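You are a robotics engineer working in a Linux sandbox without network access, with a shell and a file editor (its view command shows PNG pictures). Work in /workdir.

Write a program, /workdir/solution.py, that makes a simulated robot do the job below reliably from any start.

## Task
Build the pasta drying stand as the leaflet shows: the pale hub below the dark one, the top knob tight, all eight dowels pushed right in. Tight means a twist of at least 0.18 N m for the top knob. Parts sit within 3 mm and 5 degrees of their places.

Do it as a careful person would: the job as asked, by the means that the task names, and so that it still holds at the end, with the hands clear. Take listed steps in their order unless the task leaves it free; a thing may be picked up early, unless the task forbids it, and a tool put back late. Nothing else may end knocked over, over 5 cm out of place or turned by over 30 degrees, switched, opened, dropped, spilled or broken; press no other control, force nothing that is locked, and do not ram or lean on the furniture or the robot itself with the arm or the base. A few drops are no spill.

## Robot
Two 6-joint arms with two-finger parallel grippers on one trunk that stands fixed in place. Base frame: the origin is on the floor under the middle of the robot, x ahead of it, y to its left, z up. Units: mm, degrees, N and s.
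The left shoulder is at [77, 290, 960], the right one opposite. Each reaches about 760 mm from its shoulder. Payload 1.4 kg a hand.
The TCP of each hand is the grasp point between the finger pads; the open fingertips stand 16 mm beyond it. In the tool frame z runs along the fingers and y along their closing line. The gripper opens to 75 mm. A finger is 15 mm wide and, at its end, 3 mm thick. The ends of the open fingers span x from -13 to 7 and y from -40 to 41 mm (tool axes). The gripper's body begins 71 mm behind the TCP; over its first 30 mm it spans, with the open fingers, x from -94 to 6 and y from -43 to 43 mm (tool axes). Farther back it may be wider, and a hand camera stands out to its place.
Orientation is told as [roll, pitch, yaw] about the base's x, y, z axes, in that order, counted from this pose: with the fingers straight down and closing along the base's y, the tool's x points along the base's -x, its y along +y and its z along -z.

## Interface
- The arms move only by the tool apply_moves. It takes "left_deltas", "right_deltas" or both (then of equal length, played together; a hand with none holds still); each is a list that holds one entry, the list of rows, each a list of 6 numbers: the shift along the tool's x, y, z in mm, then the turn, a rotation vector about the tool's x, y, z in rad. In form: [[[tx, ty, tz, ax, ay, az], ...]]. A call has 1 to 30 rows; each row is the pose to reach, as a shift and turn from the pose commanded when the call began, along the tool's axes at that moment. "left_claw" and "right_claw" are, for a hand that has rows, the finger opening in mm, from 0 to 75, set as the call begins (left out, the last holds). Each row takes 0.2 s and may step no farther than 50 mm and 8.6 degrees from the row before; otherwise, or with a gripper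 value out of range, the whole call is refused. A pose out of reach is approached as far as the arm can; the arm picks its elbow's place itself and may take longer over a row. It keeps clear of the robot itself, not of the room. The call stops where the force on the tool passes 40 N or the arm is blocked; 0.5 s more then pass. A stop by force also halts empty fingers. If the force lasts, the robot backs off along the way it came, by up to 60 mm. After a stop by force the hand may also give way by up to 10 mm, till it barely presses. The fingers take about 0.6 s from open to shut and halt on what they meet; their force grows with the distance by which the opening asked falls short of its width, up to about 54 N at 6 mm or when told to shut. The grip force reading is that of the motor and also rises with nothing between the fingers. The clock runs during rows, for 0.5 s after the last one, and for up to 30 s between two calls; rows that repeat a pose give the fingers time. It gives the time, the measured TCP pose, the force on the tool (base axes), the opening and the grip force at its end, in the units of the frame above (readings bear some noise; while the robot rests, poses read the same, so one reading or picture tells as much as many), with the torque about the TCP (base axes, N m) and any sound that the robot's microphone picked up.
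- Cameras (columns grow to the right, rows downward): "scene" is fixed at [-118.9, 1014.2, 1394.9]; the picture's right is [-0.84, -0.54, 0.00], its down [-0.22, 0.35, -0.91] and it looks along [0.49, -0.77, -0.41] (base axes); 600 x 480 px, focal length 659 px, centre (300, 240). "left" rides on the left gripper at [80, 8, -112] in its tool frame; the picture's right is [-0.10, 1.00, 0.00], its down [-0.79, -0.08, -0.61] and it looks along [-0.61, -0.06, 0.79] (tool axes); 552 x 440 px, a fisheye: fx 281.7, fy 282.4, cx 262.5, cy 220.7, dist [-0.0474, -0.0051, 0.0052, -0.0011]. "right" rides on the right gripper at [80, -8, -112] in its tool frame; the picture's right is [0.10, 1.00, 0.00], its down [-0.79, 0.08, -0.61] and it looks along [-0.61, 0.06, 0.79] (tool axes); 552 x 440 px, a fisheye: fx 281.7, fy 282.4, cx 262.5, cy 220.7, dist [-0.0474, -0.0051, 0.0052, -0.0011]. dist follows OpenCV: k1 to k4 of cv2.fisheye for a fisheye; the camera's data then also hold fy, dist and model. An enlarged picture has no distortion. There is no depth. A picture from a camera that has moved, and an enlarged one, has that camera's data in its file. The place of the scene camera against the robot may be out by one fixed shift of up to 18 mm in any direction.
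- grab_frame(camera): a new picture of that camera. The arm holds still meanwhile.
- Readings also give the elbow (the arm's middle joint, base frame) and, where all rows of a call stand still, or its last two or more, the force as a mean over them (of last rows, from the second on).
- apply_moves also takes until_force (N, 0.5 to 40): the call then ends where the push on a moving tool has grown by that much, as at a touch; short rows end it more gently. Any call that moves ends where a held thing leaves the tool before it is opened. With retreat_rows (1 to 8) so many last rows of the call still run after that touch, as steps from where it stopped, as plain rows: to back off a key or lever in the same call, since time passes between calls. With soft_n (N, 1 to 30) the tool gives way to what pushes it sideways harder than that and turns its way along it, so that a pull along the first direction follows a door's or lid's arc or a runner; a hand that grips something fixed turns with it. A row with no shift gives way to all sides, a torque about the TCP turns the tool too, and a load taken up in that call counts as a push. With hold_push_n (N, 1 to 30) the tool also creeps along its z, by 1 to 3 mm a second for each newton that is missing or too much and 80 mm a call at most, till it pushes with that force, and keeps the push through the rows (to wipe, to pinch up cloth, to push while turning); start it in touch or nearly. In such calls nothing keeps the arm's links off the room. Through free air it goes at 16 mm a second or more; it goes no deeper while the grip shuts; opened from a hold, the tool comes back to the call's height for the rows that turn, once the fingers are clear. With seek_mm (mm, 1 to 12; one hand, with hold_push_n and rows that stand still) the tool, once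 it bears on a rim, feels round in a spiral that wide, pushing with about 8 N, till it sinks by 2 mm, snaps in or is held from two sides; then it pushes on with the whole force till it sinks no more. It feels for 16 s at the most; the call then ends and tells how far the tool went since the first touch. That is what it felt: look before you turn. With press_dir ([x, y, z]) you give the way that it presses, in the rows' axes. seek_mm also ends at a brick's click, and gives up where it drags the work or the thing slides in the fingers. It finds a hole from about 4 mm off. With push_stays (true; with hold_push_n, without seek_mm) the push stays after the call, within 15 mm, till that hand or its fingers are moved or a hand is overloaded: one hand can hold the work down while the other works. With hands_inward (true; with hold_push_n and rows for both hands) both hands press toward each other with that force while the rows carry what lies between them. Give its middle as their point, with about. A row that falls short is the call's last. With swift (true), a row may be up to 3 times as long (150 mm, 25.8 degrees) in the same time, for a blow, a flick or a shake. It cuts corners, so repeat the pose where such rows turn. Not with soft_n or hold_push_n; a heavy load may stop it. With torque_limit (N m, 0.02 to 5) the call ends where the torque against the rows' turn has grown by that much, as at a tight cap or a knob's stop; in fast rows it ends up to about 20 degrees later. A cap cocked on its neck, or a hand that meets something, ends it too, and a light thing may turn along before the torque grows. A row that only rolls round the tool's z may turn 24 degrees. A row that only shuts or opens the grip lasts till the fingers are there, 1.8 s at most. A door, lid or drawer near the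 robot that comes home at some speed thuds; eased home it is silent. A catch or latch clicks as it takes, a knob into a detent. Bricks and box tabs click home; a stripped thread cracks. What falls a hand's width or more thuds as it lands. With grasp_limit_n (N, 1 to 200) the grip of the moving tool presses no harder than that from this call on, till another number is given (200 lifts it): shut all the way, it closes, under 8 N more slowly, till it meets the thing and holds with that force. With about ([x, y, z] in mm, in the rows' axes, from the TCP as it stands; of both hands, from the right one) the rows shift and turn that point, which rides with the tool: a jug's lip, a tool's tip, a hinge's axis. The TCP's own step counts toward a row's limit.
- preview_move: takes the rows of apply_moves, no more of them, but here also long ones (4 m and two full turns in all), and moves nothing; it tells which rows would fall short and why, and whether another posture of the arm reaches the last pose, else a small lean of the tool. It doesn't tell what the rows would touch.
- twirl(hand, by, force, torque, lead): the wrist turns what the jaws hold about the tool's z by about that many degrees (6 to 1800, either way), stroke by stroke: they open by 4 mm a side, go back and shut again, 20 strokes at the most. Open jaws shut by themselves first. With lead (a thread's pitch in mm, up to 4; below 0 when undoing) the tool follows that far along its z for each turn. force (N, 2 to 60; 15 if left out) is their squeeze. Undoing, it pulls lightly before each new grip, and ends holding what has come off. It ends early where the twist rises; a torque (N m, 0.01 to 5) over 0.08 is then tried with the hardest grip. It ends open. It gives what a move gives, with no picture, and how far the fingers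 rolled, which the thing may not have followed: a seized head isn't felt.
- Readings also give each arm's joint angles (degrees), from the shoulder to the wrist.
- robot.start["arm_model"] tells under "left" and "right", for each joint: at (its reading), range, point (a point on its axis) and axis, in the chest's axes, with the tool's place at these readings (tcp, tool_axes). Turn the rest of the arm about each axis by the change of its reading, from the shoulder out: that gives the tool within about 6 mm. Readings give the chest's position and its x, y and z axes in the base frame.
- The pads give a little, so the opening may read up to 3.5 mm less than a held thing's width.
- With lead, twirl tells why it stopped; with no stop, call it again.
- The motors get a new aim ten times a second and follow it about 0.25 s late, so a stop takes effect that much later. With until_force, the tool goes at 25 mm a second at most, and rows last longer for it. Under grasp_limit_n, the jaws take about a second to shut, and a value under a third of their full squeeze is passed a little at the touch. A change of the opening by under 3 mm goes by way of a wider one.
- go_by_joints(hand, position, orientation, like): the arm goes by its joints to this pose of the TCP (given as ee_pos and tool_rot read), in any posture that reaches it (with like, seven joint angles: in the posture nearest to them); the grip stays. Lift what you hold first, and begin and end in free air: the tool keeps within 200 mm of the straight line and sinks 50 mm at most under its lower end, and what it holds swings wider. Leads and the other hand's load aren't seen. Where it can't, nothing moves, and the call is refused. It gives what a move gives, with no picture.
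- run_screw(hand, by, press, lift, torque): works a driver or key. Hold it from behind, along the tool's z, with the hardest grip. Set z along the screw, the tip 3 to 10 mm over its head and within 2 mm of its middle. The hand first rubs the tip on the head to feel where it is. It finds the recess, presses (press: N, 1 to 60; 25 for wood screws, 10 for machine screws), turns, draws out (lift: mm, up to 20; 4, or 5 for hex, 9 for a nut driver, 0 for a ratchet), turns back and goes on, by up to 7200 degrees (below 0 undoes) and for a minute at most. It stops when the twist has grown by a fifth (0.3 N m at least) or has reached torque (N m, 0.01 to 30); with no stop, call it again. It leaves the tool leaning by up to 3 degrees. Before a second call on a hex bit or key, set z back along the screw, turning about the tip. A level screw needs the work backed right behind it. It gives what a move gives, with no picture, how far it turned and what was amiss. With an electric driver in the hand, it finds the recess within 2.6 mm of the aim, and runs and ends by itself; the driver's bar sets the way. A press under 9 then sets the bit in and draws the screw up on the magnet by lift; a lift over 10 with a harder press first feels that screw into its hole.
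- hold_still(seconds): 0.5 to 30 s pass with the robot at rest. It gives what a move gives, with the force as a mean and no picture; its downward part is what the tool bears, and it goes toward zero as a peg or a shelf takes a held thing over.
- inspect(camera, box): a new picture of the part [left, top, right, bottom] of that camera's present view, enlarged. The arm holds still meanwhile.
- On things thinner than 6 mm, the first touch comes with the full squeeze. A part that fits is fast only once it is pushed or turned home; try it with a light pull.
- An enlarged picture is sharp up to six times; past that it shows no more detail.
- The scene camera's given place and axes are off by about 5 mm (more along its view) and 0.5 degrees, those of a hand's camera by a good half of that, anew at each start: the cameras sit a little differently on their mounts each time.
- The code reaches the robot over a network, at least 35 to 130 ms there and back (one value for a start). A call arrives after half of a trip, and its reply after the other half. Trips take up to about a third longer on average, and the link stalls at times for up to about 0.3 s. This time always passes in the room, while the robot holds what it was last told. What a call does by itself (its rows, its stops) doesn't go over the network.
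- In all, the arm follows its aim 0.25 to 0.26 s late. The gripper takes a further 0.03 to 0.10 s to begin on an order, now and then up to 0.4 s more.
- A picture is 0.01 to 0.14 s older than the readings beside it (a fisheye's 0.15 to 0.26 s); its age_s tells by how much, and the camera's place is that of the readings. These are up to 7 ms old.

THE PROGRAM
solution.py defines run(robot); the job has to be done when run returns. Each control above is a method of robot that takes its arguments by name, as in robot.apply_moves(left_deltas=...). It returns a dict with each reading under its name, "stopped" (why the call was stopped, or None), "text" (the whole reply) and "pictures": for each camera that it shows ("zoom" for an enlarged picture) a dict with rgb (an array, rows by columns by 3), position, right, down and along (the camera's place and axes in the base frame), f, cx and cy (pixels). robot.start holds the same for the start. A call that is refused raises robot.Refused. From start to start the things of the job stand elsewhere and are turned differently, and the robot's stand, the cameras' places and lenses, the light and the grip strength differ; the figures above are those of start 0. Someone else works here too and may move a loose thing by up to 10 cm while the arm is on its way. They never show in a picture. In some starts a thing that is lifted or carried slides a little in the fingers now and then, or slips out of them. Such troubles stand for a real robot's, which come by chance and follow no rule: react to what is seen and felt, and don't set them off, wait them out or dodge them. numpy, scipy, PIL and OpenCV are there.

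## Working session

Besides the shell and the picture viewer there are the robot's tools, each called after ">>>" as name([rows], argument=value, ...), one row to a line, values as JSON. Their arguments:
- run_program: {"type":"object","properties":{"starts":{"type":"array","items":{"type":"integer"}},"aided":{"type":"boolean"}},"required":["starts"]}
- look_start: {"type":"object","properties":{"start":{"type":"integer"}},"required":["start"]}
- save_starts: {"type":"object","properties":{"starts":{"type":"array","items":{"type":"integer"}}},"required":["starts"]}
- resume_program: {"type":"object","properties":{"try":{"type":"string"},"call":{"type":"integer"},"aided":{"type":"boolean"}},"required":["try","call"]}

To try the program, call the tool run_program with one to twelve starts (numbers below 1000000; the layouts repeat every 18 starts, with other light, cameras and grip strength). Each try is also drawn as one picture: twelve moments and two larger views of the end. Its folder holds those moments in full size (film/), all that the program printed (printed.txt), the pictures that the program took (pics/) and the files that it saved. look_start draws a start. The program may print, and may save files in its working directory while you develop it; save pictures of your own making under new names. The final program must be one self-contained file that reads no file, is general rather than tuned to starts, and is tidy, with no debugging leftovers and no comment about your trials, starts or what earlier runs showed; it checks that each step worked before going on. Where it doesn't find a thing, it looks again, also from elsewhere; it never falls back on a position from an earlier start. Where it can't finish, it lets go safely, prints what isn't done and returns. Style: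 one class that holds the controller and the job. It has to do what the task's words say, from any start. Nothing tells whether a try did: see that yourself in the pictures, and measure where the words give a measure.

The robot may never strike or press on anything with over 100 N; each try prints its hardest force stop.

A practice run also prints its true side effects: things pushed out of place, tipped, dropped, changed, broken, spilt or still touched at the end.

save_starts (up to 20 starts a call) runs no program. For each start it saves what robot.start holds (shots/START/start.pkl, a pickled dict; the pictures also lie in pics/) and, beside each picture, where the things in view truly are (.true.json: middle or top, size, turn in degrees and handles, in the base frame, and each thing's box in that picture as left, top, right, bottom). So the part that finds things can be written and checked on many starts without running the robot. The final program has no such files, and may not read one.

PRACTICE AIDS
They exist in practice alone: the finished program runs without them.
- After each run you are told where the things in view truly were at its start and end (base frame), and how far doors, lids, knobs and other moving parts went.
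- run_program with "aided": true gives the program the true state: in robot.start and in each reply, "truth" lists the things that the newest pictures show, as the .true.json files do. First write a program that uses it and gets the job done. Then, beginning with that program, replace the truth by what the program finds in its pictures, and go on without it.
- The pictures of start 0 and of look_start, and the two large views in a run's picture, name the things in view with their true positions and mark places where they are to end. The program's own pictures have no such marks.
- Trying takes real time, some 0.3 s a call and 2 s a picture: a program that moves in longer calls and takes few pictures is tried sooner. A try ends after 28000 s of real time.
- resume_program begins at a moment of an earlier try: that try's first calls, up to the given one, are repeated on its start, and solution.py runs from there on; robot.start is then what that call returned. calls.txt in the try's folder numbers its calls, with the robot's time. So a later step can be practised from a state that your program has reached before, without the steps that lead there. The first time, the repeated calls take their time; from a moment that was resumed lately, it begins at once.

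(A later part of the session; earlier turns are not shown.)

View /workdir/v/leaf.png

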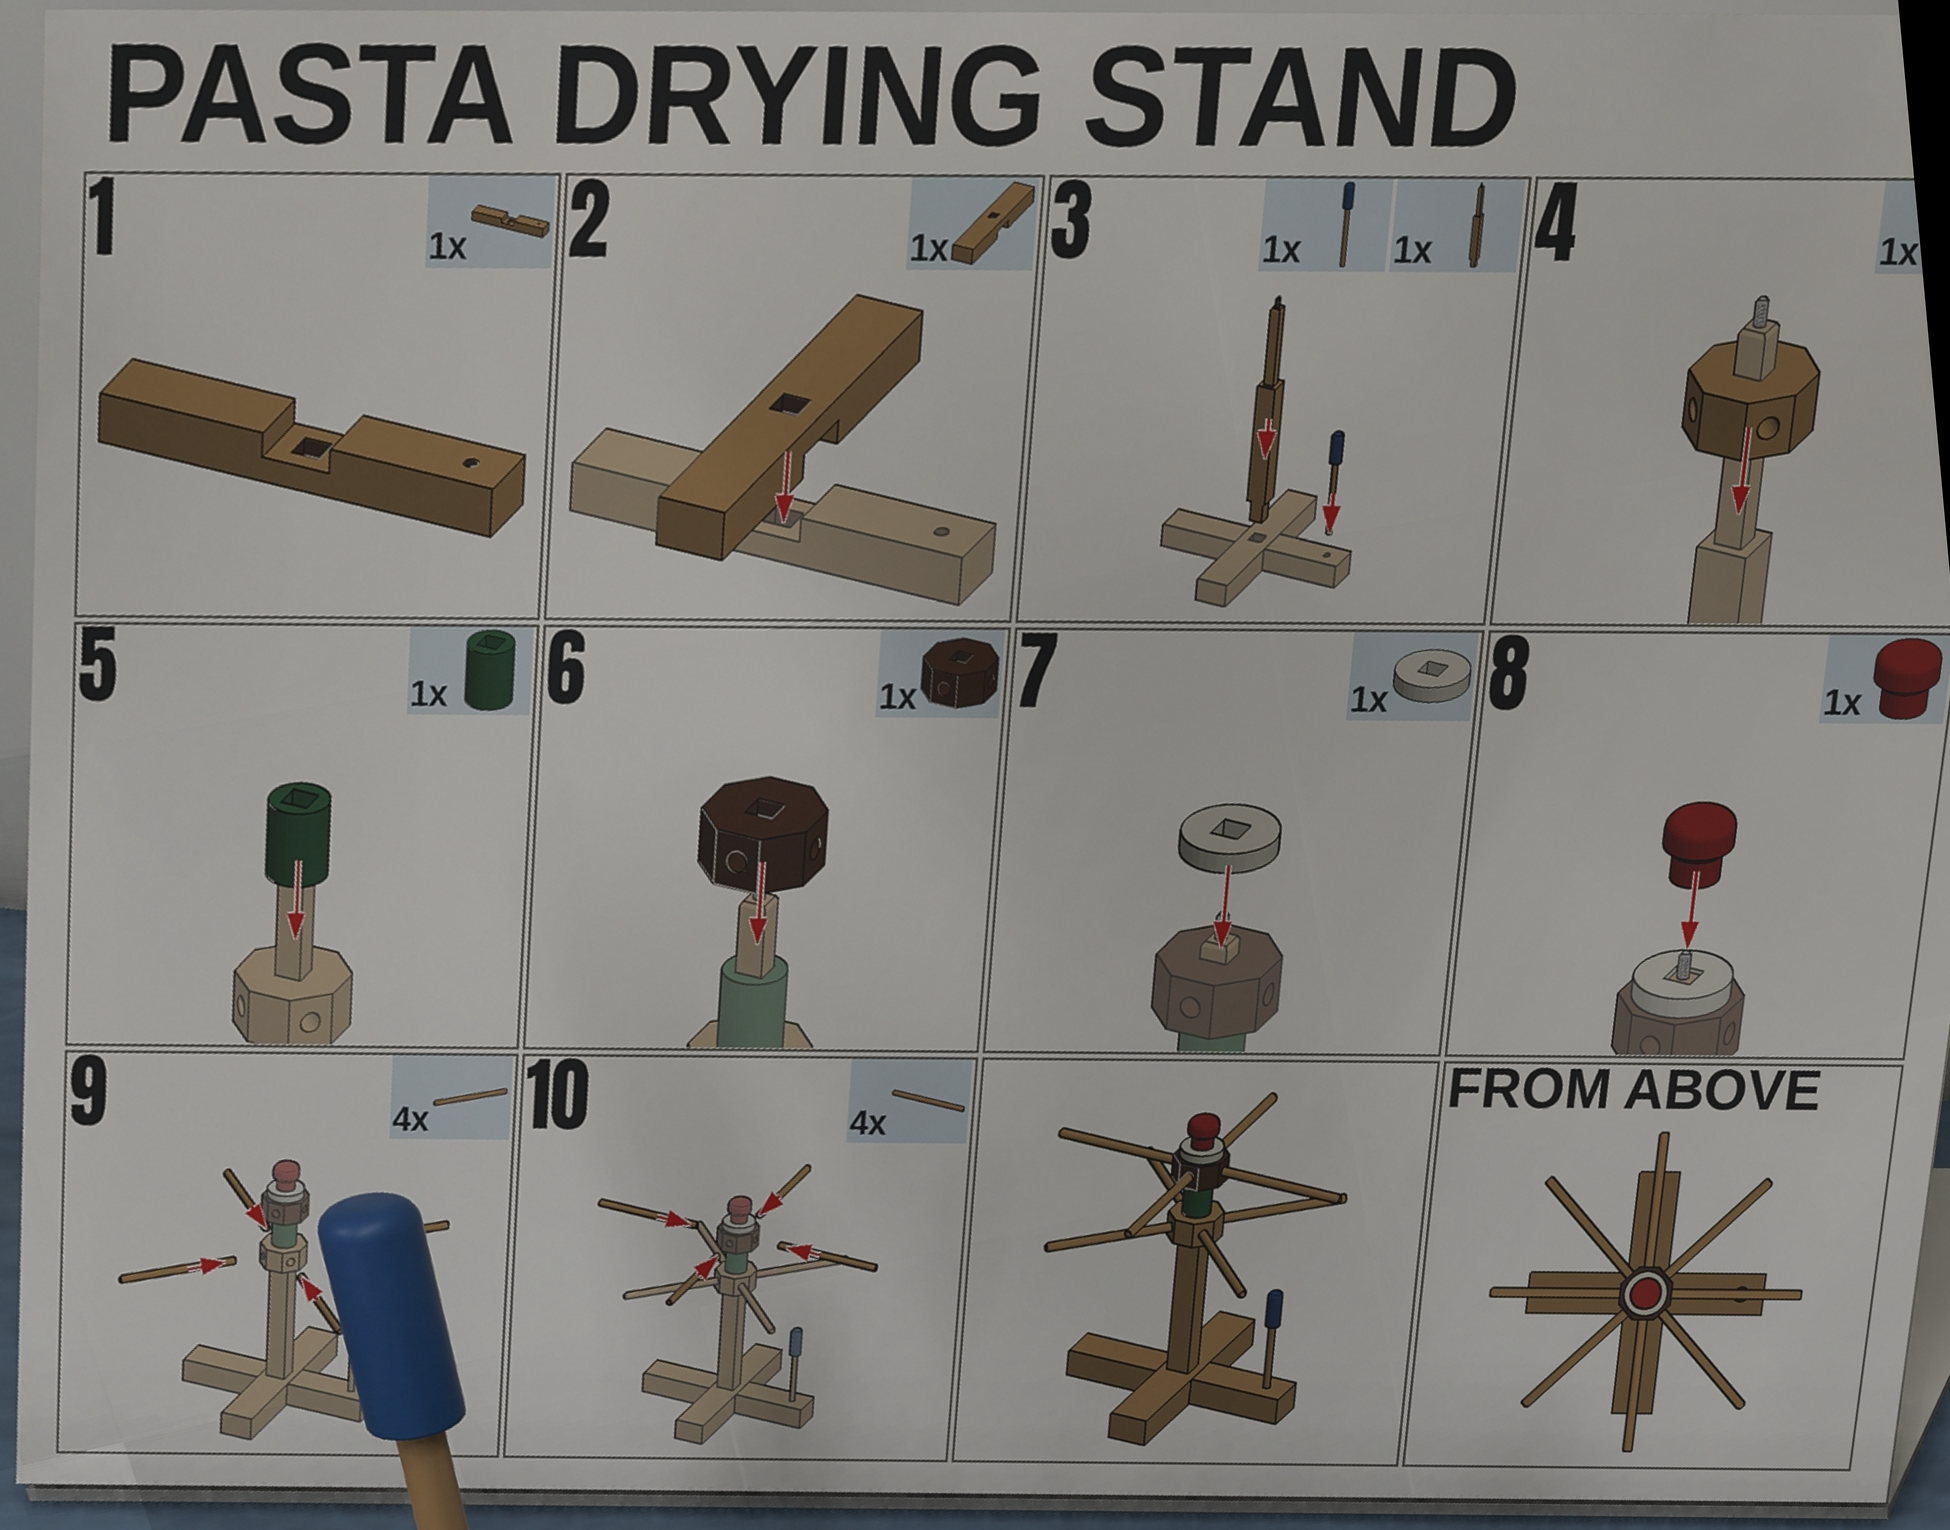

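View /workdir/v/parts.png

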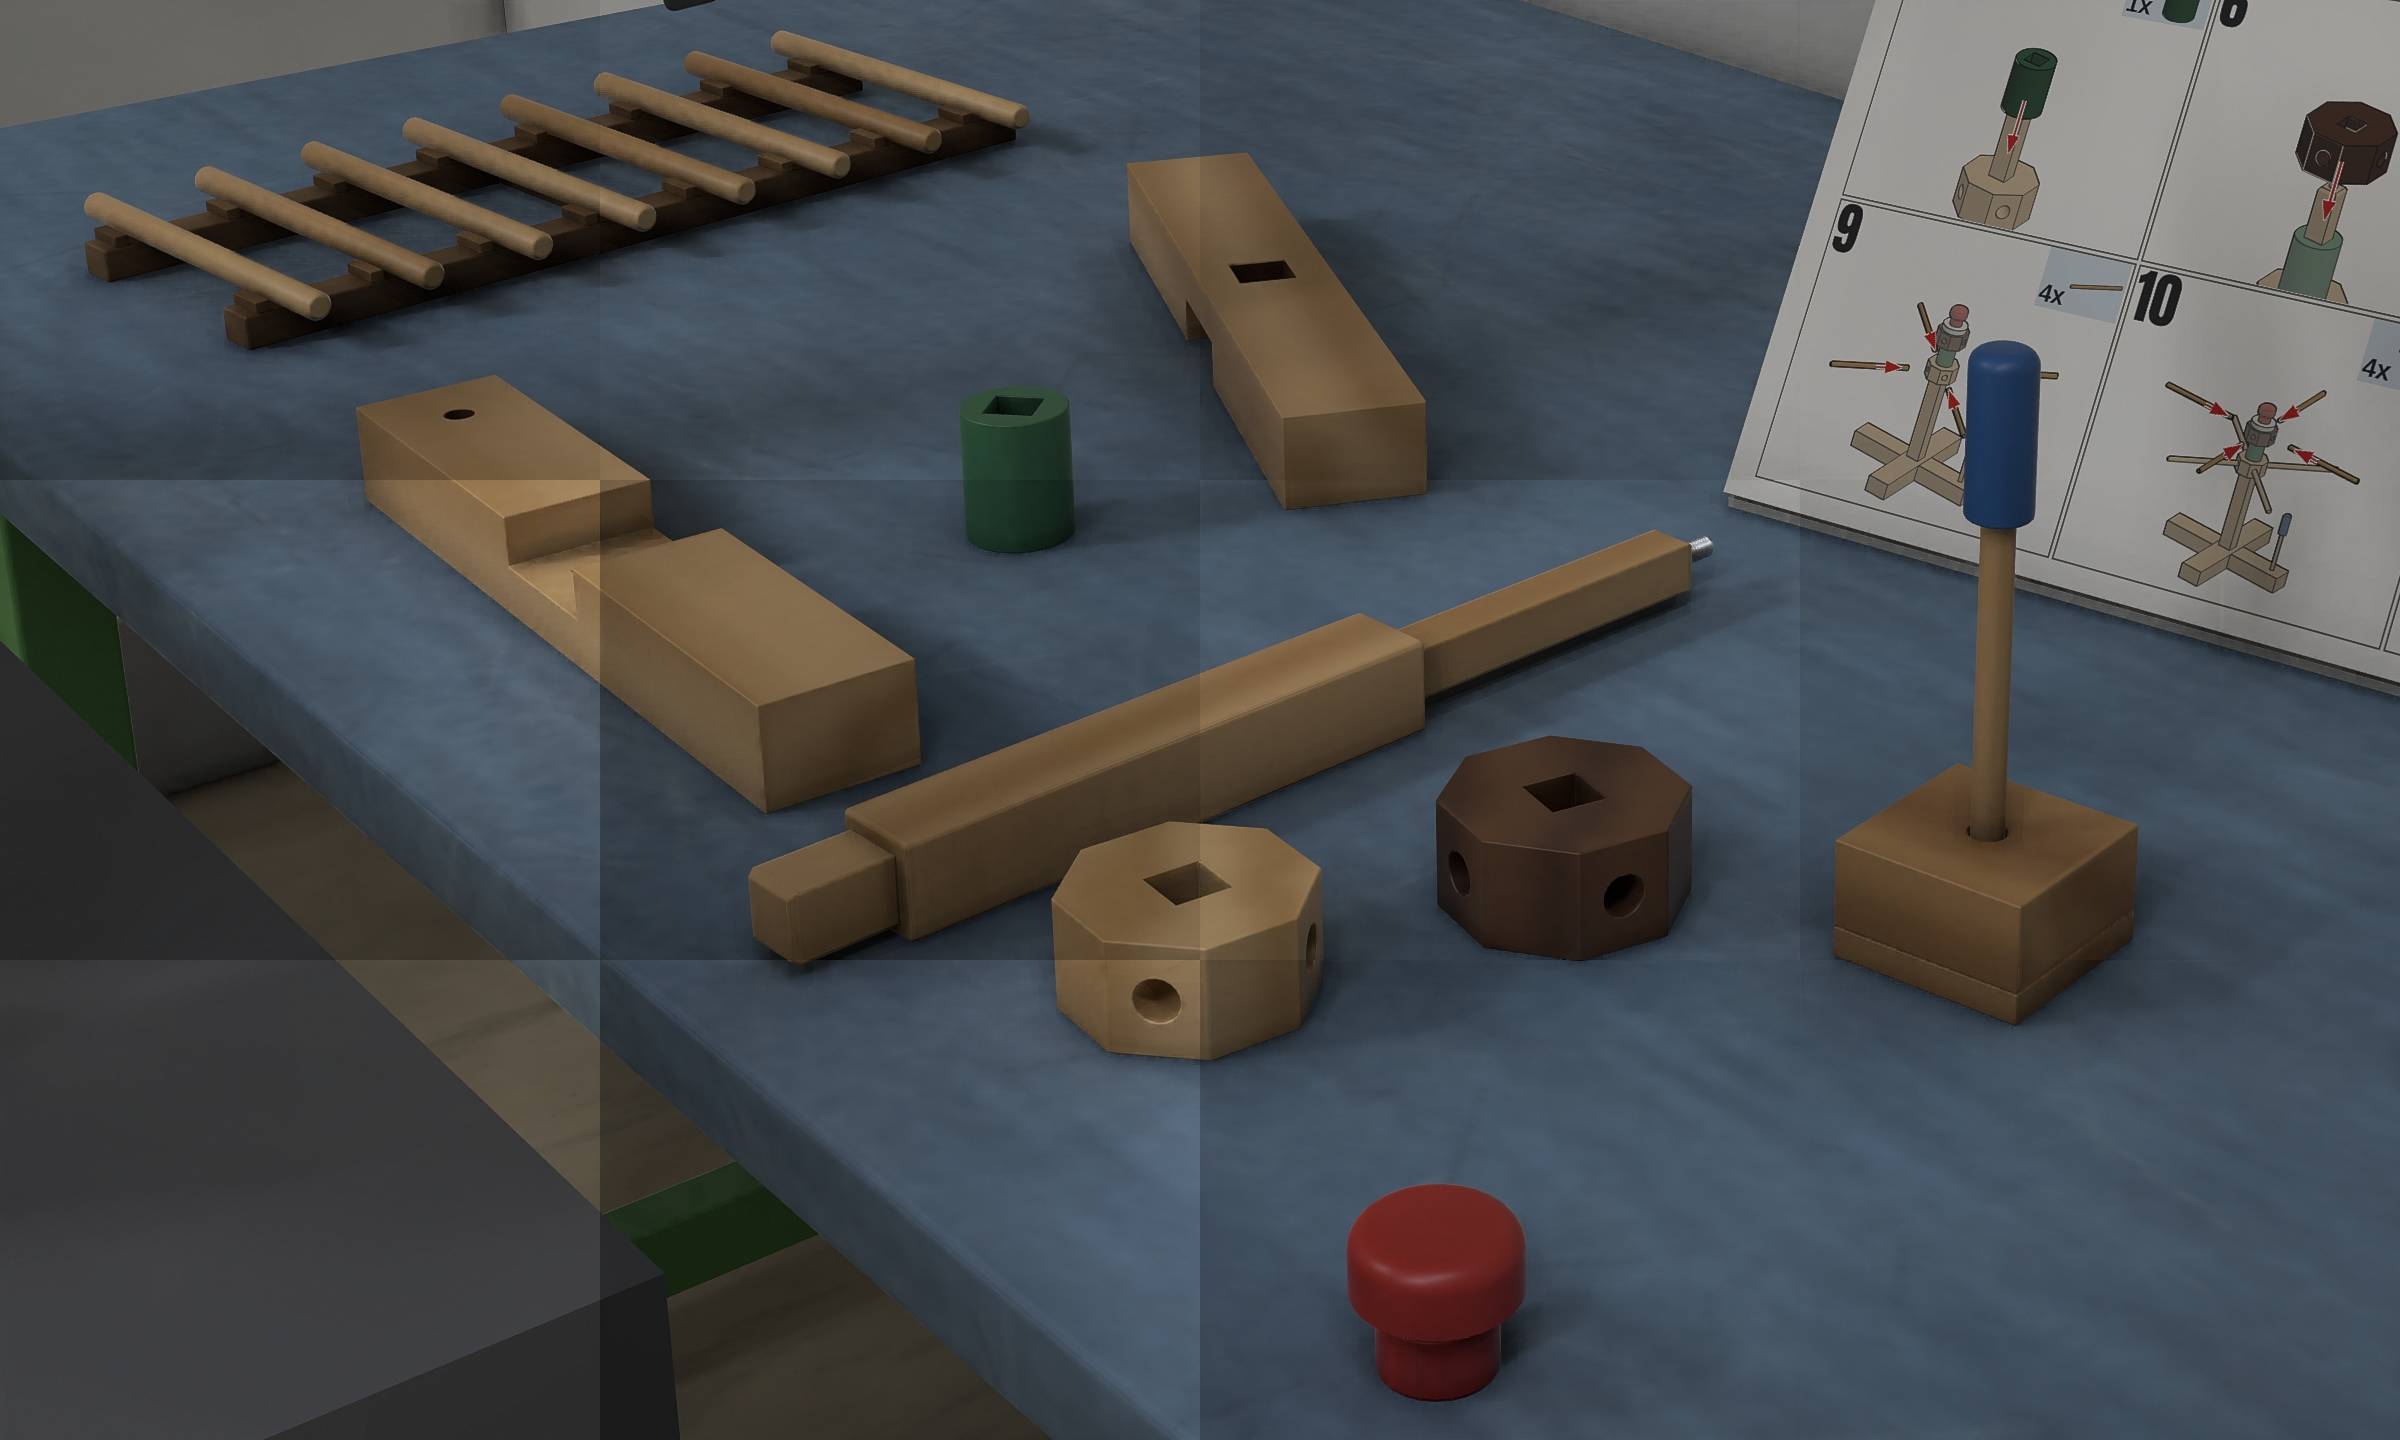

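```bash
cd /workdir; mkdir -p dev
cat > solution.py <<'E'
import numpy as np, cv2, pickle, time, os, sys
def run(robot):
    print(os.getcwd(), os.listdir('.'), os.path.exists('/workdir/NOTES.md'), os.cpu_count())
    def mv(**k):
        t=time.time()
        r=robot.apply_moves(**k)
        print('REAL',round(time.time()-t,2), list(r['pictures']), type(r['pictures']), type(r))
        return r
    r=mv(right_deltas=[[[-20*i,0,0,0,0,0] for i in range(1,6)]])
    print(r['text']); print(r.keys())
    r=mv(right_deltas=[[[0,0,0,0,0,0]]])
    print(r['text'])
    t=time.time(); r=robot.hold_still(seconds=1); print('REAL',time.time()-t); print(r['text'])
    t=time.time(); r=robot.grab_frame(camera='right'); print('REAL',time.time()-t); print(r['text'])
    t=time.time(); r=robot.inspect(camera='right',box=[170,100,370,260]); print('REAL',time.time()-t); print(r['text']); print({k:(v if k!='rgb' else v.shape) for k,v in r['pictures']['zoom'].items()})
    t=time.time(); r=robot.preview_move(right_deltas=[[[0,0,0,0,1.57,0]]]); print('REAL',time.time()-t); print(r)
    t=time.time(); r=robot.go_by_joints(hand='right',position=[450,-300,900],orientation=[0,0,0]); print('REAL',time.time()-t); print(r['text'])
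    r=mv(right_deltas=[[[0,0,0,0,0,0]]],right_claw=10)
    print(r['text'])
    r=mv(right_deltas=[[[0,0,0,0,0,0]]*3],left_deltas=[[[0,0,0,0,0,0]]*3])
    print(r['text'])
E
```

```text
(no output)
```

>>> run_program(starts=[8])

```text
start 8: the program ran to its end; ended at 8 s after 9 calls; force stops 0; side effects: none; picture: runs/004_start8/film.png
truly, at the start (base frame, mm): drilled foot bar middle [373.0, 22.0, 755.0], turned 88.0 degrees; cross bar middle [631.0, 76.0, 755.0], turned -114.0 degrees; post middle [465.0, -166.0, 753.0], turned -86.0 degrees; lifting rod middle [530.0, -349.0, 818.0], turned -169.0 degrees; pale hub middle [379.0, -247.0, 754.0], turned -94.0 degrees; dowel middle [386.0, 361.0, 757.0], turned -174.0 degrees; dowel middle [428.0, 365.0, 757.0], turned -174.0 degrees; dowel middle [470.0, 370.0, 757.0], turned -174.0 degrees; dowel middle [512.0, 375.0, 757.0], turned -174.0 degrees; dark hub middle [471.0, -268.0, 754.0], turned -101.0 degrees; dowel middle [553.0, 379.0, 757.0], turned -174.0 degrees; dowel middle [595.0, 384.0, 757.0], turned -174.0 degrees; dowel middle [637.0, 389.0, 757.0], turned -174.0 degrees; dowel middle [679.0, 393.0, 757.0], turned -174.0 degrees; spacer middle [491.0, 4.0, 760.0], turned -138.0 degrees; cover disc middle [585.0, -464.0, 745.0], turned 66.0 degrees
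truly, at the end (base frame, mm): drilled foot bar middle [373.0, 22.0, 755.0], turned 88.0 degrees; cross bar middle [631.0, 76.0, 755.0], turned -114.0 degrees; post middle [465.0, -166.0, 753.0], turned -86.0 degrees; lifting rod middle [530.0, -349.0, 818.0], turned -169.0 degrees; pale hub middle [379.0, -247.0, 754.0], turned -94.0 degrees; dowel middle [386.0, 361.0, 757.0], turned -174.0 degrees; dowel middle [428.0, 365.0, 757.0], turned -174.0 degrees; dowel middle [470.0, 370.0, 757.0], turned -174.0 degrees; dowel middle [512.0, 375.0, 757.0], turned -174.0 degrees; dark hub middle [471.0, -268.0, 754.0], turned -101.0 degrees; dowel middle [553.0, 379.0, 757.0], turned -174.0 degrees; dowel middle [595.0, 384.0, 757.0], turned -174.0 degrees; dowel middle [637.0, 389.0, 757.0], turned -174.0 degrees; dowel middle [679.0, 393.0, 757.0], turned -174.0 degrees; spacer middle [491.0, 4.0, 760.0], turned -138.0 degrees; cover disc middle [585.0, -464.0, 745.0], turned 66.0 degrees
t_ee_pos: [313.0, 114.5, 981.7]
left_tool_rot: [-1.2, -0.5, -0.3]
left_wrist_force: [-0.7, 1.7, -0.5]
left_wrist_torque: [0.0, -0.02, -0.03]
left_gripper_width: 74.8
left_gripper_force: 0.1
left_joint angles: [31.7, 16.2, 0.0, 85.5, 77.2, 89.2, 31.4]
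left_elbow: [137.9, 252.5, 1213.3]
right_ee_pos: [452.0, -304.2, 905.7]
right_tool_rot: [-0.5, -0.7, -0.7]
right_wrist_force: [3.8, 0.1, 1.5]
right_wrist_torque: [0.01, 0.05, -0.06]
right_gripper_width: 75.3
right_gripper_force: 0.0
right_joint angles: [-0.4, 37.8, 0.0, 71.0, 70.5, 90.5, 0.3]
right_elbow: [240.7, -299.8, 1171.5]
chest position: [-0.0, -0.2, 960.0]
chest axes: [[1.0, -0.0001, 0.0], [0.0001, 1.0, 0.0], [0.0, 0.0, 1.0]]
REAL 1.23 [] <class 'dict'> <class 'dict'>
t: 6.8
left_ee_pos: [313.3, 114.9, 981.8]
left_tool_rot: [-1.2, -0.5, -0.2]
left_wrist_force: [0.0, -0.1, 0.1]
left_mean force: [0.09, 0.09, 0.1]
left_wrist_torque: [0.0, 0.01, 0.01]
left_gripper_width: 74.8
left_gripper_force: 0.0
left_joint angles: [31.6, 16.2, 0.0, 85.6, 77.2, 89.2, 31.4]
left_elbow: [141.9, 250.1, 1212.9]
right_ee_pos: [451.7, -304.4, 905.5]
right_tool_rot: [-0.6, -0.6, -0.6]
right_wrist_force: [-1.1, -0.6, 0.2]
right_mean force: [-1.66, -0.38, 0.41]
right_wrist_torque: [-0.05, 0.0, -0.02]
right_gripper_width: 9.4
right_gripper_force: 0.1
right_joint angles: [-0.4, 37.9, 0.0, 71.0, 70.6, 90.6, 0.2]
right_elbow: [240.1, -299.8, 1169.1]
right joints allow a turn about the tool's z of: [120.0, -120.0]
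chest position: [-0.0, -0.2, 960.0]
chest axes: [[1.0, 0.0, 0.0], [0.0, 1.0, 0.0], [0.0, 0.0, 1.0]]
REAL 0.85 [] <class 'dict'> <class 'dict'>
t: 8.0
left_ee_pos: [313.3, 114.9, 981.8]
left_tool_rot: [-1.2, -0.5, -0.2]
left_wrist_force: [0.6, 0.1, 0.7]
left_mean force: [0.04, 0.16, 0.03]
left_wrist_torque: [-0.01, 0.02, -0.01]
left_gripper_width: 74.8
left_gripper_force: 0.2
left_joint angles: [31.6, 16.2, 0.0, 85.6, 77.2, 89.2, 31.4]
left_elbow: [141.9, 250.1, 1212.9]
right_ee_pos: [451.7, -304.3, 905.4]
right_tool_rot: [-0.6, -0.6, -0.6]
right_wrist_force: [-1.2, -0.3, 0.1]
right_mean force: [-0.99, -0.29, 0.46]
right_wrist_torque: [-0.08, 0.06, -0.02]
right_gripper_width: 9.4
right_gripper_force: 0.1
right_joint angles: [-0.4, 37.9, 0.0, 71.0, 70.6, 90.6, 0.2]
right_elbow: [240.1, -299.8, 1169.1]
left joints allow a turn about the tool's z of: [160.0, -80.0]
right joints allow a turn about the tool's z of: [120.0, -120.0]
chest position: [-0.0, -0.2, 960.0]
chest axes: [[1.0, 0.0, 0.0], [0.0, 1.0, 0.0], [0.0, 0.0, 1.0]]
```

```bash
cd /workdir; cat runs/004_start8/printed.txt; ls runs/004_start8/pics
```

```text
/workdir/runs/004_start8 ['.link', 'solution.py', 'printed.txt', 'pics'] True 2
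REAL 1.18 [] <class 'dict'> <class 'dict'>
t: 1.6
left_ee_pos: [313.3, 114.9, 981.8]
left_tool_rot: [-1.2, -0.5, -0.2]
left_wrist_force: [0.3, -0.4, 0.1]
left_wrist_torque: [0.0, 0.02, 0.0]
left_gripper_width: 74.8
left_gripper_force: 0.0
left_joint angles: [31.6, 16.2, 0.0, 85.6, 77.2, 89.2, 31.4]
left_elbow: [139.8, 251.0, 1211.7]
right_ee_pos: [409.7, -135.6, 990.5]
right_tool_rot: [0.6, -2.6, 0.0]
right_wrist_force: [-6.2, -3.4, -2.9]
right_wrist_torque: [-0.02, -0.06, -0.02]
right_gripper_width: 75.3
right_gripper_force: 0.0
right_joint angles: [22.9, 34.5, 0.0, 56.7, 86.2, 90.5, 22.9]
right_elbow: [213.6, -235.9, 1175.7]
right joints allow a turn about the tool's z of: [90.0, -140.0]
chest position: [-0.0, -0.2, 960.0]
chest axes: [[1.0, 0.0, 0.0], [0.0, 1.0, 0.0], [0.0, 0.0, 1.0]]
dict_keys(['stopped', 'text', 't', 'left_ee_pos', 'left_tool_rot', 'left_wrist_force', 'left_wrist_torque', 'left_gripper_width', 'left_gripper_force', 'left_joint angles', 'left_elbow', 'right_ee_pos', 'right_tool_rot', 'right_wrist_force', 'right_wrist_torque', 'right_gripper_width', 'right_gripper_force', 'right_joint angles', 'right_elbow', "right joints allow a turn about the tool's z of", 'chest position', 'chest axes', 'pictures'])
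REAL 0.59 [] <class 'dict'> <class 'dict'>
t: 2.4
left_ee_pos: [313.3, 114.9, 981.8]
left_tool_rot: [-1.2, -0.5, -0.2]
left_wrist_force: [0.3, 0.3, -0.6]
left_mean force: [0.15, -0.34, -0.1]
left_wrist_torque: [0.03, -0.02, -0.02]
left_gripper_width: 74.8
left_gripper_force: 0.0
left_joint angles: [31.6, 16.2, 0.0, 85.6, 77.2, 89.2, 31.4]
left_elbow: [139.8, 251.0, 1211.7]
right_ee_pos: [410.1, -135.4, 990.6]
right_tool_rot: [0.6, -2.7, -0.1]
right_wrist_force: [-2.6, -0.8, -1.6]
right_mean force: [-1.81, -0.55, -0.6]
right_wrist_torque: [-0.02, -0.04, -0.02]
right_gripper_width: 75.3
right_gripper_force: 0.2
right_joint angles: [22.9, 34.5, 0.0, 56.7, 86.1, 90.5, 22.9]
right_elbow: [213.6, -235.9, 1175.7]
right joints allow a turn about the tool's z of: [90.0, -140.0]
chest position: [-0.0, -0.2, 960.0]
chest axes: [[1.0, 0.0, 0.0], [0.0, 1.0, 0.0], [0.0, 0.0, 1.0]]
REAL 0.8678576946258545
t: 4.1
left_ee_pos: [313.3, 114.9, 981.8]
left_tool_rot: [-1.2, -0.5, -0.2]
left_wrist_force: [-0.2, -0.1, 0.1]
left_mean force: [0.18, 0.38, -0.04]
left_wrist_torque: [-0.06, -0.06, -0.02]
left_gripper_width: 74.8
left_gripper_force: 0.0
left_joint angles: [31.6, 16.2, 0.0, 85.6, 77.2, 89.2, 31.4]
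left_elbow: [139.8, 251.0, 1211.7]
right_ee_pos: [410.2, -135.4, 990.6]
right_tool_rot: [0.6, -2.7, -0.1]
right_wrist_force: [-2.7, -0.4, -1.5]
right_mean force: [-2.75, -0.62, -1.05]
right_wrist_torque: [0.0, -0.01, -0.05]
right_gripper_width: 75.3
right_gripper_force: 0.0
right_joint angles: [22.8, 34.5, 0.0, 56.7, 86.1, 90.5, 22.9]
right_elbow: [213.6, -235.9, 1175.7]
chest position: [-0.0, -0.2, 960.0]
chest axes: [[1.0, 0.0, 0.0], [0.0, 1.0, 0.0], [0.0, 0.0, 1.0]]
REAL 1.290776252746582
taken
REAL 0.9592428207397461
2.42 times; it has an f, cx and cy of its own
{'position': array([ 326. , -144.3, 1097.3]), 'right': array([-0.0965,  0.9953,  0.0053]), 'down': array([0.7573, 0.07  , 0.6493]), 'along': array([ 0.6459,  0.0667, -0.7605]), 'f': 681.8, 'cx': 252.7, 'cy': 392.8, 'age_s': 0.224, 'rgb': (552, 552, 3)}
REAL 0.291348934173584
{'stopped': None, 'text': 'right hand would fall short: row 1 (row 1: joint 4 at its end (1 is at the shoulder); short by 1.0 mm and 89.0 degrees; no clear posture reaches the last pose from here)', 'right hand would fall short': 'row 1 (row 1: joint 4 at its end (1 is at the shoulder); short by 1.0 mm and 89.0 degrees; no clear posture reaches the last pose from here)', 'pictures': {}}
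REAL 0.8427670001983643
t: 5.6
left_ee_pos: [313.0, 114.5, 981.7]
left_tool_rot: [-1.2, -0.5, -0.3]
left_wrist_force: [-0.7, 1.7, -0.5]
left_wrist_torque: [0.0, -0.02, -0.03]
left_gripper_width: 74.8
left_gripper_force: 0.1
left_joint angles: [31.7, 16.2, 0.0, 85.5, 77.2, 89.2, 31.4]
left_elbow: [137.9, 252.5, 1213.3]
right_ee_pos: [452.0, -304.2, 905.7]
right_tool_rot: [-0.5, -0.7, -0.7]
right_wrist_force: [3.8, 0.1, 1.5]
right_wrist_torque: [0.01, 0.05, -0.06]
right_gripper_width: 75.3
right_gripper_force: 0.0
right_joint angles: [-0.4, 37.8, 0.0, 71.0, 70.5, 90.5, 0.3]
right_elbow: [240.7, -299.8, 1171.5]
chest position: [-0.0, -0.2, 960.0]
chest axes: [[1.0, -0.0001, 0.0], [0.0001, 1.0, 0.0], [0.0, 0.0, 1.0]]
REAL 1.23 [] <class 'dict'> <class 'dict'>
t: 6.8
left_ee_pos: [313.3, 114.9, 981.8]
left_tool_rot: [-1.2, -0.5, -0.2]
left_wrist_force: [0.0, -0.1, 0.1]
left_mean force: [0.09, 0.09, 0.1]
left_wrist_torque: [0.0, 0.01, 0.01]
left_gripper_width: 74.8
left_gripper_force: 0.0
left_joint angles: [31.6, 16.2, 0.0, 85.6, 77.2, 89.2, 31.4]
left_elbow: [141.9, 250.1, 1212.9]
right_ee_pos: [451.7, -304.4, 905.5]
right_tool_rot: [-0.6, -0.6, -0.6]
right_wrist_force: [-1.1, -0.6, 0.2]
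right_mean force: [-1.66, -0.38, 0.41]
right_wrist_torque: [-0.05, 0.0, -0.02]
right_gripper_width: 9.4
right_gripper_force: 0.1
right_joint angles: [-0.4, 37.9, 0.0, 71.0, 70.6, 90.6, 0.2]
right_elbow: [240.1, -299.8, 1169.1]
right joints allow a turn about the tool's z of: [120.0, -120.0]
chest position: [-0.0, -0.2, 960.0]
chest axes: [[1.0, 0.0, 0.0], [0.0, 1.0, 0.0], [0.0, 0.0, 1.0]]
REAL 0.85 [] <class 'dict'> <class 'dict'>
t: 8.0
left_ee_pos: [313.3, 114.9, 981.8]
left_tool_rot: [-1.2, -0.5, -0.2]
left_wrist_force: [0.6, 0.1, 0.7]
left_mean force: [0.04, 0.16, 0.03]
left_wrist_torque: [-0.01, 0.02, -0.01]
left_gripper_width: 74.8
left_gripper_force: 0.2
left_joint angles: [31.6, 16.2, 0.0, 85.6, 77.2, 89.2, 31.4]
left_elbow: [141.9, 250.1, 1212.9]
right_ee_pos: [451.7, -304.3, 905.4]
right_tool_rot: [-0.6, -0.6, -0.6]
right_wrist_force: [-1.2, -0.3, 0.1]
right_mean force: [-0.99, -0.29, 0.46]
right_wrist_torque: [-0.08, 0.06, -0.02]
right_gripper_width: 9.4
right_gripper_force: 0.1
right_joint angles: [-0.4, 37.9, 0.0, 71.0, 70.6, 90.6, 0.2]
right_elbow: [240.1, -299.8, 1169.1]
left joints allow a turn about the tool's z of: [160.0, -80.0]
right joints allow a turn about the tool's z of: [120.0, -120.0]
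chest position: [-0.0, -0.2, 960.0]
chest axes: [[1.0, 0.0, 0.0], [0.0, 1.0, 0.0], [0.0, 0.0, 1.0]]
000_left.json
000_left.png
000_right.json
000_right.png
000_scene.json
000_scene.png
004_right.json
004_right.png
005_zoom.json
005_zoom.png
```

```bash
cd /workdir; cat > dev/kin0.py <<'E'
import pickle, numpy as np
from scipy.spatial.transform import Rotation as Rot
np.set_printoptions(precision=2,suppress=True,linewidth=200)
def rot(a,ang): return Rot.from_rotvec(np.array(a)/np.linalg.norm(a)*np.radians(ang)).as_matrix()
for s in [0,1,5,9,12,16]:
  d=pickle.load(open(f'/workdir/shots/{s}/start.pkl','rb'))
  for h in ['left','right']:
    m=d['arm_model'][h]
    idx=[0,1,3,4,5,6]
    P=np.array(m['point'])[idx]; A=np.array(m['axis'])[idx]; q=np.array(m['at'])[idx]
    tcp=np.array(m['tcp']); ax=np.array(m['tool_axes'])
    q0=np.array([0,0,90,0,90,0.])
    for i in range(6):
        R=rot(A[i],q0[i]-q[i])
        tcp=P[i]+R@(tcp-P[i]); ax=ax@R.T
        for j in range(i+1,6):
            P[j]=P[i]+R@(P[j]-P[i]); A[j]=R@A[j]
    if s==0: print(P,A,ax,sep='\n')
    print(s,h,tcp,d['chest position'],d[h+'_ee_pos'],d[h+'_tool_rot'],np.array(m['tcp'])+[0,0,960], np.array(m['at'])-d[h+'_joint angles'])
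E
python3 dev/kin0.py
```

```text
[[ 60.   300.   -40.9 ]
 [ 79.95 299.99   0.  ]
 [ 79.99 299.96 264.03]
 [325.01 300.02 324.03]
 [399.09 300.02 363.48]
 [434.32 300.02 324.05]]
[[ 0.  0. -1.]
 [-0.  1.  0.]
 [-0.  1.  0.]
 [-0.  1.  0.]
 [ 0.  0.  1.]
 [-1. -0.  0.]]
[[-0. -0. -1.]
 [-0.  1. -0.]
 [ 1.  0. -0.]]
0 left [565.39 299.98 280.01] [0.1, 0.1, 960.2] [307.6, 126.5, 980.8] [-1.0, -0.2, -0.4] [307.5 126.7 981.1] [-0.02 -0.03  0.    0.04  0.    0.   -0.03]
[[  60.   -300.    -40.9 ]
 [  79.97 -299.95    0.  ]
 [  79.97 -300.01  263.98]
 [ 325.03 -299.98  323.98]
 [ 398.97 -300.02  363.47]
 [ 434.33 -300.08  323.94]]
[[ 0.  0.  1.]
 [ 0.  1.  0.]
 [ 0.  1. -0.]
 [ 0.  1.  0.]
 [-0.  0. -1.]
 [ 1. -0. -0.]]
[[-0.  0. -1.]
 [ 0.  1.  0.]
 [ 1. -0. -0.]]
0 right [ 565.33 -300.04  279.93] [0.1, 0.1, 960.2] [260.3, -469.6, 979.0] [0.2, -0.5, -0.2] [ 260.5 -469.2  979.2] [ 0.05 -0.02  0.   -0.04  0.02 -0.04 -0.03]
1 left [565.21 299.97 280.08] [0.0, -0.0, 960.0] [345.8, 200.5, 980.9] [0.3, -1.5, 0.0] [345.7 200.8 980.7] [-0.01  0.03  0.    0.04  0.04  0.03 -0.05]
1 right [ 565.29 -300.05  280.11] [0.0, -0.0, 960.0] [279.8, -434.7, 977.8] [-1.0, 0.8, -0.1] [ 279.9 -434.7  977.8] [ 0.04 -0.01  0.   -0.01  0.    0.02  0.03]
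5 left [565.36 300.03 280.09] [0.0, 0.1, 959.9] [269.5, 451.0, 1007.9] [0.7, 0.4, 0.3] [ 269.2  451.1 1007.9] [-0.04 -0.01  0.   -0.02  0.01  0.05 -0.03]
5 right [ 565.35 -299.94  279.99] [0.0, 0.1, 959.9] [293.5, -158.6, 1011.7] [0.8, -0.3, 0.0] [ 293.7 -158.6 1011.6] [ 0.04  0.04  0.   -0.02 -0.03 -0.03  0.04]
9 left [565.32 299.97 279.96] [-0.0, 0.1, 960.1] [289.2, 166.0, 980.4] [-0.5, 0.1, -0.1] [289.1 166.1 980.3] [ 0.04 -0.02  0.   -0.05 -0.01 -0.02  0.  ]
9 right [ 565.22 -300.05  279.91] [-0.0, 0.1, 960.1] [254.7, -95.8, 1012.8] [1.2, -0.3, 0.1] [ 254.7  -95.6 1012.9] [-0.02 -0.01  0.    0.   -0.01  0.04  0.  ]
12 left [565.28 299.96 279.97] [0.1, 0.0, 960.0] [307.9, 126.3, 981.2] [-0.9, -0.2, -0.2] [307.9 126.3 981.2] [ 0.02  0.02  0.    0.04 -0.01 -0.02  0.  ]
12 right [ 565.32 -300.06  280.04] [0.1, 0.0, 960.0] [311.3, -128.3, 981.3] [0.3, -1.2, 0.2] [ 311.3 -128.3  981.2] [ 0.    0.05  0.   -0.04  0.   -0.02  0.02]
16 left [565.35 300.06 280.07] [-0.1, 0.0, 960.0] [280.4, 434.0, 978.7] [0.9, 0.8, 0.3] [280.3 434.  978.9] [ 0.04  0.01  0.    0.01 -0.04 -0.02  0.04]
16 right [ 565.28 -299.92  280.  ] [-0.1, 0.0, 960.0] [292.4, -161.6, 980.9] [0.9, -0.3, -0.1] [ 292.5 -161.4  980.9] [ 0.04  0.04  0.    0.   -0.01  0.01 -0.02]
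```

```bash
cd /workdir; cat > dev/kin.py <<'E'
import numpy as np
from scipy.spatial.transform import Rotation

SIDE = {"left": -1.0, "right": 1.0}
DOWN = np.diag([-1.0, 1.0, -1.0])
JOINT_LOW = np.array([-148.0, -88.0, 2.0, -88.0, 2.0, -118.0])
JOINT_HIGH = np.array([173.0, 118.0, 175.0, 88.0, 178.0, 118.0])


def rot(axis, deg):
    c, s = np.cos(np.radians(deg)), np.sin(np.radians(deg))
    i, j = ((1, 2), (2, 0), (0, 1))["xyz".index(axis)]
    m = np.eye(4)
    m[i, i] = m[j, j] = c
    m[i, j], m[j, i] = -s, s
    return m


def shift(x=0.0, y=0.0, z=0.0):
    m = np.eye(4)
    m[:3, 3] = x, y, z
    return m


def pose(rotation, position):
    m = np.eye(4)
    m[:3, :3], m[:3, 3] = rotation, position
    return m


def inv(m):
    return pose(m[:3, :3].T, -m[:3, :3].T @ m[:3, 3])


def twist(m):
    return np.r_[m[:3, 3], Rotation.from_matrix(m[:3, :3]).as_rotvec()]


def untwist(v):
    return pose(Rotation.from_rotvec(v[3:]).as_matrix(), v[:3])


def carry(m, points):
    return np.asarray(points) @ m[:3, :3].T + m[:3, 3]


FLANGE = pose([[0, 0, 1], [0, 1, 0], [-1, 0, 0]], [166.3, 0, -44])


def links(hand, q):
    s = SIDE[hand]
    steps = (shift(60, -300 * s, 960) @ rot("z", s * q[0]), shift(20) @ rot("y", q[1]),
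             shift(z=264) @ rot("y", q[2] - 90), shift(245, 0, 60) @ rot("y", q[3]),
             shift(74) @ rot("z", -s * (q[4] - 90)), rot("x", s * q[5]), FLANGE)
    frames = [steps[0]]
    for step in steps[1:]:
        frames.append(frames[-1] @ step)
    return frames


def forward(hand, q):
    return links(hand, q)[-1]


def inverse(hand, tool):
    s = SIDE[hand]
    flange = tool @ inv(FLANGE)
    w = flange[:3, 3] - [60, -300 * s, 960]
    q1 = np.degrees(np.arctan2(w[1], w[0]))
    r = rot("z", -q1)[:3, :3] @ flange[:3, :3]
    pitch, yaw = np.arctan2(-r[2, 0], r[0, 0]), np.arcsin(np.clip(r[1, 0], -1, 1))
    roll = np.arctan2(-r[1, 2], r[1, 1])
    u, v = np.hypot(w[0], w[1]) - 20 - 74 * np.cos(pitch), w[2] + 74 * np.sin(pitch)
    a, b, d = 264.0, np.hypot(245, 60), np.hypot(u, v)
    if not abs(a - b) + 1 < d < a + b - 0.01:
        return None
    q2 = np.degrees(np.arctan2(u, v) - np.arccos((a * a + d * d - b * b) / (2 * a * d)))
    q3 = 180 - np.degrees(np.arccos((a * a + b * b - d * d) / (2 * a * b)) - np.arctan2(60, 245))
    return np.array([s * q1, q2, q3, np.degrees(pitch) - q2 - q3 + 90, 90 - s * np.degrees(yaw), s * np.degrees(roll)])


def read_pose(reply, hand):
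    r = Rotation.from_euler("xyz", reply[hand + "_tool_rot"], degrees=True).as_matrix()
    return pose(r @ DOWN, reply[hand + "_ee_pos"])


def read_joints(reply, hand):
    return np.delete(np.array(reply[hand + "_joint angles"], float), 2)


def rpy(m):
    return Rotation.from_matrix(m[:3, :3] @ DOWN).as_euler("xyz", degrees=True)
E
cat > dev/t1.py <<'E'
import pickle,sys
sys.path.insert(0,'/workdir/dev')
from kin import *
np.set_printoptions(precision=2,suppress=True,linewidth=200)
for s in range(4):
  d=pickle.load(open(f'/workdir/shots/{s}/start.pkl','rb'))
  for h in SIDE:
    q=read_joints(d,h); T=read_pose(d,h)
    p=d['pictures'][h]
    C=pose(np.c_[p['right'],p['down'],p['along']],p['position'])
    print(twist(inv(T)@forward(h,q))*[1,1,1,57,57,57], inverse(h,T)-q, twist(inv(T)@C)*[1,1,1,57.3,57.3,57.3], p['f'],p['cx'],p['cy'],p['rgb'].shape)
q=np.array([20,30,60,40,50,70.]); print(inverse('left',forward('left',q)),inverse('right',forward('right',q)))
E
python3 dev/t1.py
cat > solution.py <<'E'
import sys, pickle
sys.path.insert(0,'/workdir/dev')
from kin import *
def run(robot):
    log=[]
    h='right'
    q0=np.array([10,35,70,50,90,0.])
    T=forward(h,q0)
    r=robot.go_by_joints(hand=h,position=T[:3,3].tolist(),orientation=rpy(T).tolist())
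    cmd=T
    log.append((q0,read_joints(r,h),inverse(h,read_pose(r,h)),r[h+'_wrist_force'],r[h+'_wrist_torque']))
    seq=[3,6,5.5,5,4.6,4.2,3.8,3.4,3,2,0,0.3,0.6,0.9,1.2,1.5,1.8,2.1,2.4,3]
    for a in seq:
        q=q0+a*np.array([1,-1,1,-1,1,1])
        N=forward(h,q)
        rows=[twist(inv(cmd)@N)*k for k in (0.5,1)]
        r=robot.apply_moves(right_deltas=[[x.tolist() for x in rows]])
        cmd=N
        log.append((q,read_joints(r,h),inverse(h,read_pose(r,h)),r[h+'_wrist_force'],r[h+'_wrist_torque']))
    r=robot.hold_still(seconds=3)
    log.append((q,read_joints(r,h),inverse(h,read_pose(r,h)),r[h+'_wrist_force'],r[h+'_wrist_torque']))
    pickle.dump(log,open('log.pkl','wb'))
E
```

```text
[ 0.01  0.04 -0.37  0.04 -0.01  0.  ] [ 0.02  0.03  0.05 -0.05  0.03  0.02] [  79.68    8.26 -113.34  -28.48  -31.36   91.81] 281.7 262.5 220.7 (440, 552, 3)
[ 0.01  0.2  -0.    0.04  0.03  0.1 ] [-0.05  0.02 -0.03  0.01 -0.05 -0.15] [  80.11   -8.4  -110.93  -30.63  -27.76   81.19] 281.7 262.5 220.7 (440, 552, 3)
[-0.15  0.05 -0.04  0.04 -0.04 -0.1 ] [ 0.04  0.03 -0.02  0.05  0.03 -0.06] [  80.48    8.19 -112.6   -28.35  -31.19   91.77] 281.7 262.5 220.7 (440, 552, 3)
[ 0.01 -0.05  0.12 -0.06  0.    0.  ] [ 0.04 -0.03  0.   -0.    0.05  0.04] [  79.35   -7.37 -110.69  -30.54  -27.61   81.14] 281.7 262.5 220.7 (440, 552, 3)
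[ 0.23  0.29  0.1  -0.04  0.05 -0.1 ] [ 0.05 -0.02 -0.01  0.01 -0.06 -0.05] [  80.17    7.03 -112.85  -28.38  -31.3    91.72] 281.7 262.5 220.7 (440, 552, 3)
[ 0.01 -0.06  0.12  0.03  0.11  0.  ] [ 0.02 -0.09  0.07 -0.09  0.03  0.02] [  81.03   -7.82 -110.71  -30.49  -27.7    81.05] 281.7 262.5 220.7 (440, 552, 3)
[ 0.15 -0.01 -0.15 -0.03 -0.03 -0.1 ] [ 0.02  0.05 -0.02  0.   -0.01 -0.08] [  79.77    7.82 -112.89  -28.56  -31.3    91.68] 281.7 262.5 220.7 (440, 552, 3)
[ 0.18  0.2  -0.18  0.01 -0.03  0.  ] [-0.05  0.03  0.   -0.01 -0.03 -0.06] [  79.92   -8.71 -110.84  -30.62  -27.7    81.02] 281.7 262.5 220.7 (440, 552, 3)
[20. 30. 60. 40. 50. 70.] [20. 30. 60. 40. 50. 70.]
```

>>> run_program(starts=[8,3])

```text
start 8: the program ran to its end; ended at 26 s after 22 calls; force stops 0; side effects: none; picture: runs/005_start8/film.png
truly, at the start (base frame, mm): drilled foot bar middle [373.0, 22.0, 755.0], turned 88.0 degrees; cross bar middle [631.0, 76.0, 755.0], turned -114.0 degrees; post middle [465.0, -166.0, 753.0], turned -86.0 degrees; lifting rod middle [530.0, -349.0, 818.0], turned -169.0 degrees; pale hub middle [379.0, -247.0, 754.0], turned -94.0 degrees; dowel middle [386.0, 361.0, 757.0], turned -174.0 degrees; dowel middle [428.0, 365.0, 757.0], turned -174.0 degrees; dowel middle [470.0, 370.0, 757.0], turned -174.0 degrees; dowel middle [512.0, 375.0, 757.0], turned -174.0 degrees; dark hub middle [471.0, -268.0, 754.0], turned -101.0 degrees; dowel middle [553.0, 379.0, 757.0], turned -174.0 degrees; dowel middle [595.0, 384.0, 757.0], turned -174.0 degrees; dowel middle [637.0, 389.0, 757.0], turned -174.0 degrees; dowel middle [679.0, 393.0, 757.0], turned -174.0 degrees; spacer middle [491.0, 4.0, 760.0], turned -138.0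 degrees; cover disc middle [585.0, -464.0, 745.0], turned 66.0 degrees
truly, at the end (base frame, mm): drilled foot bar middle [373.0, 22.0, 755.0], turned 88.0 degrees; cross bar middle [631.0, 76.0, 755.0], turned -114.0 degrees; post middle [465.0, -166.0, 753.0], turned -86.0 degrees; lifting rod middle [530.0, -349.0, 818.0], turned -169.0 degrees; pale hub middle [379.0, -247.0, 754.0], turned -94.0 degrees; dowel middle [386.0, 361.0, 757.0], turned -174.0 degrees; dowel middle [428.0, 365.0, 757.0], turned -174.0 degrees; dowel middle [470.0, 370.0, 757.0], turned -174.0 degrees; dowel middle [512.0, 375.0, 757.0], turned -174.0 degrees; dark hub middle [471.0, -268.0, 754.0], turned -101.0 degrees; dowel middle [553.0, 379.0, 757.0], turned -174.0 degrees; dowel middle [595.0, 384.0, 757.0], turned -174.0 degrees; dowel middle [637.0, 389.0, 757.0], turned -174.0 degrees; dowel middle [679.0, 393.0, 757.0], turned -174.0 degrees; spacer middle [491.0, 4.0, 760.0], turned -138.0 degrees; cover disc middle [585.0, -464.0, 745.0], turned 66.0 degrees

start 3: the program ran to its end; ended at 25 s after 22 calls; force stops 0; side effects: none; picture: runs/005_start3/film.png
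truly, at the start (base frame, mm): drilled foot bar middle [442.0, 62.0, 755.0], turned 168.0 degrees; cross bar middle [540.0, 191.0, 755.0], turned -178.0 degrees; post middle [527.0, -168.0, 753.0], turned -85.0 degrees; lifting rod middle [498.0, -385.0, 818.0], turned -143.0 degrees; pale hub middle [360.0, -260.0, 754.0], turned 176.0 degrees; dowel middle [416.0, 400.0, 757.0], turned 175.0 degrees; dowel middle [458.0, 396.0, 757.0], turned 175.0 degrees; dowel middle [499.0, 392.0, 757.0], turned 175.0 degrees; dowel middle [541.0, 388.0, 757.0], turned 175.0 degrees; dark hub middle [460.0, -286.0, 754.0], turned -110.0 degrees; dowel middle [583.0, 384.0, 757.0], turned 175.0 degrees; dowel middle [625.0, 380.0, 757.0], turned 175.0 degrees; dowel middle [667.0, 376.0, 757.0], turned 175.0 degrees; dowel middle [709.0, 372.0, 757.0], turned 175.0 degrees; spacer middle [538.0, -57.0, 760.0], turned 47.0 degrees; cover disc middle [552.0, -274.0, 745.0], turned -120.0 degrees
truly, at the end (base frame, mm): drilled foot bar middle [442.0, 62.0, 755.0], turned 168.0 degrees; cross bar middle [540.0, 191.0, 755.0], turned -178.0 degrees; post middle [527.0, -168.0, 753.0], turned -85.0 degrees; lifting rod middle [498.0, -385.0, 818.0], turned -143.0 degrees; pale hub middle [360.0, -260.0, 754.0], turned 176.0 degrees; dowel middle [416.0, 400.0, 757.0], turned 175.0 degrees; dowel middle [458.0, 396.0, 757.0], turned 175.0 degrees; dowel middle [499.0, 392.0, 757.0], turned 175.0 degrees; dowel middle [541.0, 388.0, 757.0], turned 175.0 degrees; dark hub middle [460.0, -286.0, 754.0], turned -110.0 degrees; dowel middle [583.0, 384.0, 757.0], turned 175.0 degrees; dowel middle [625.0, 380.0, 757.0], turned 175.0 degrees; dowel middle [667.0, 376.0, 757.0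], turned 175.0 degrees; dowel middle [709.0, 372.0, 757.0], turned 175.0 degrees; spacer middle [538.0, -57.0, 760.0], turned 47.0 degrees; cover disc middle [552.0, -274.0, 745.0], turned -120.0 degrees
```

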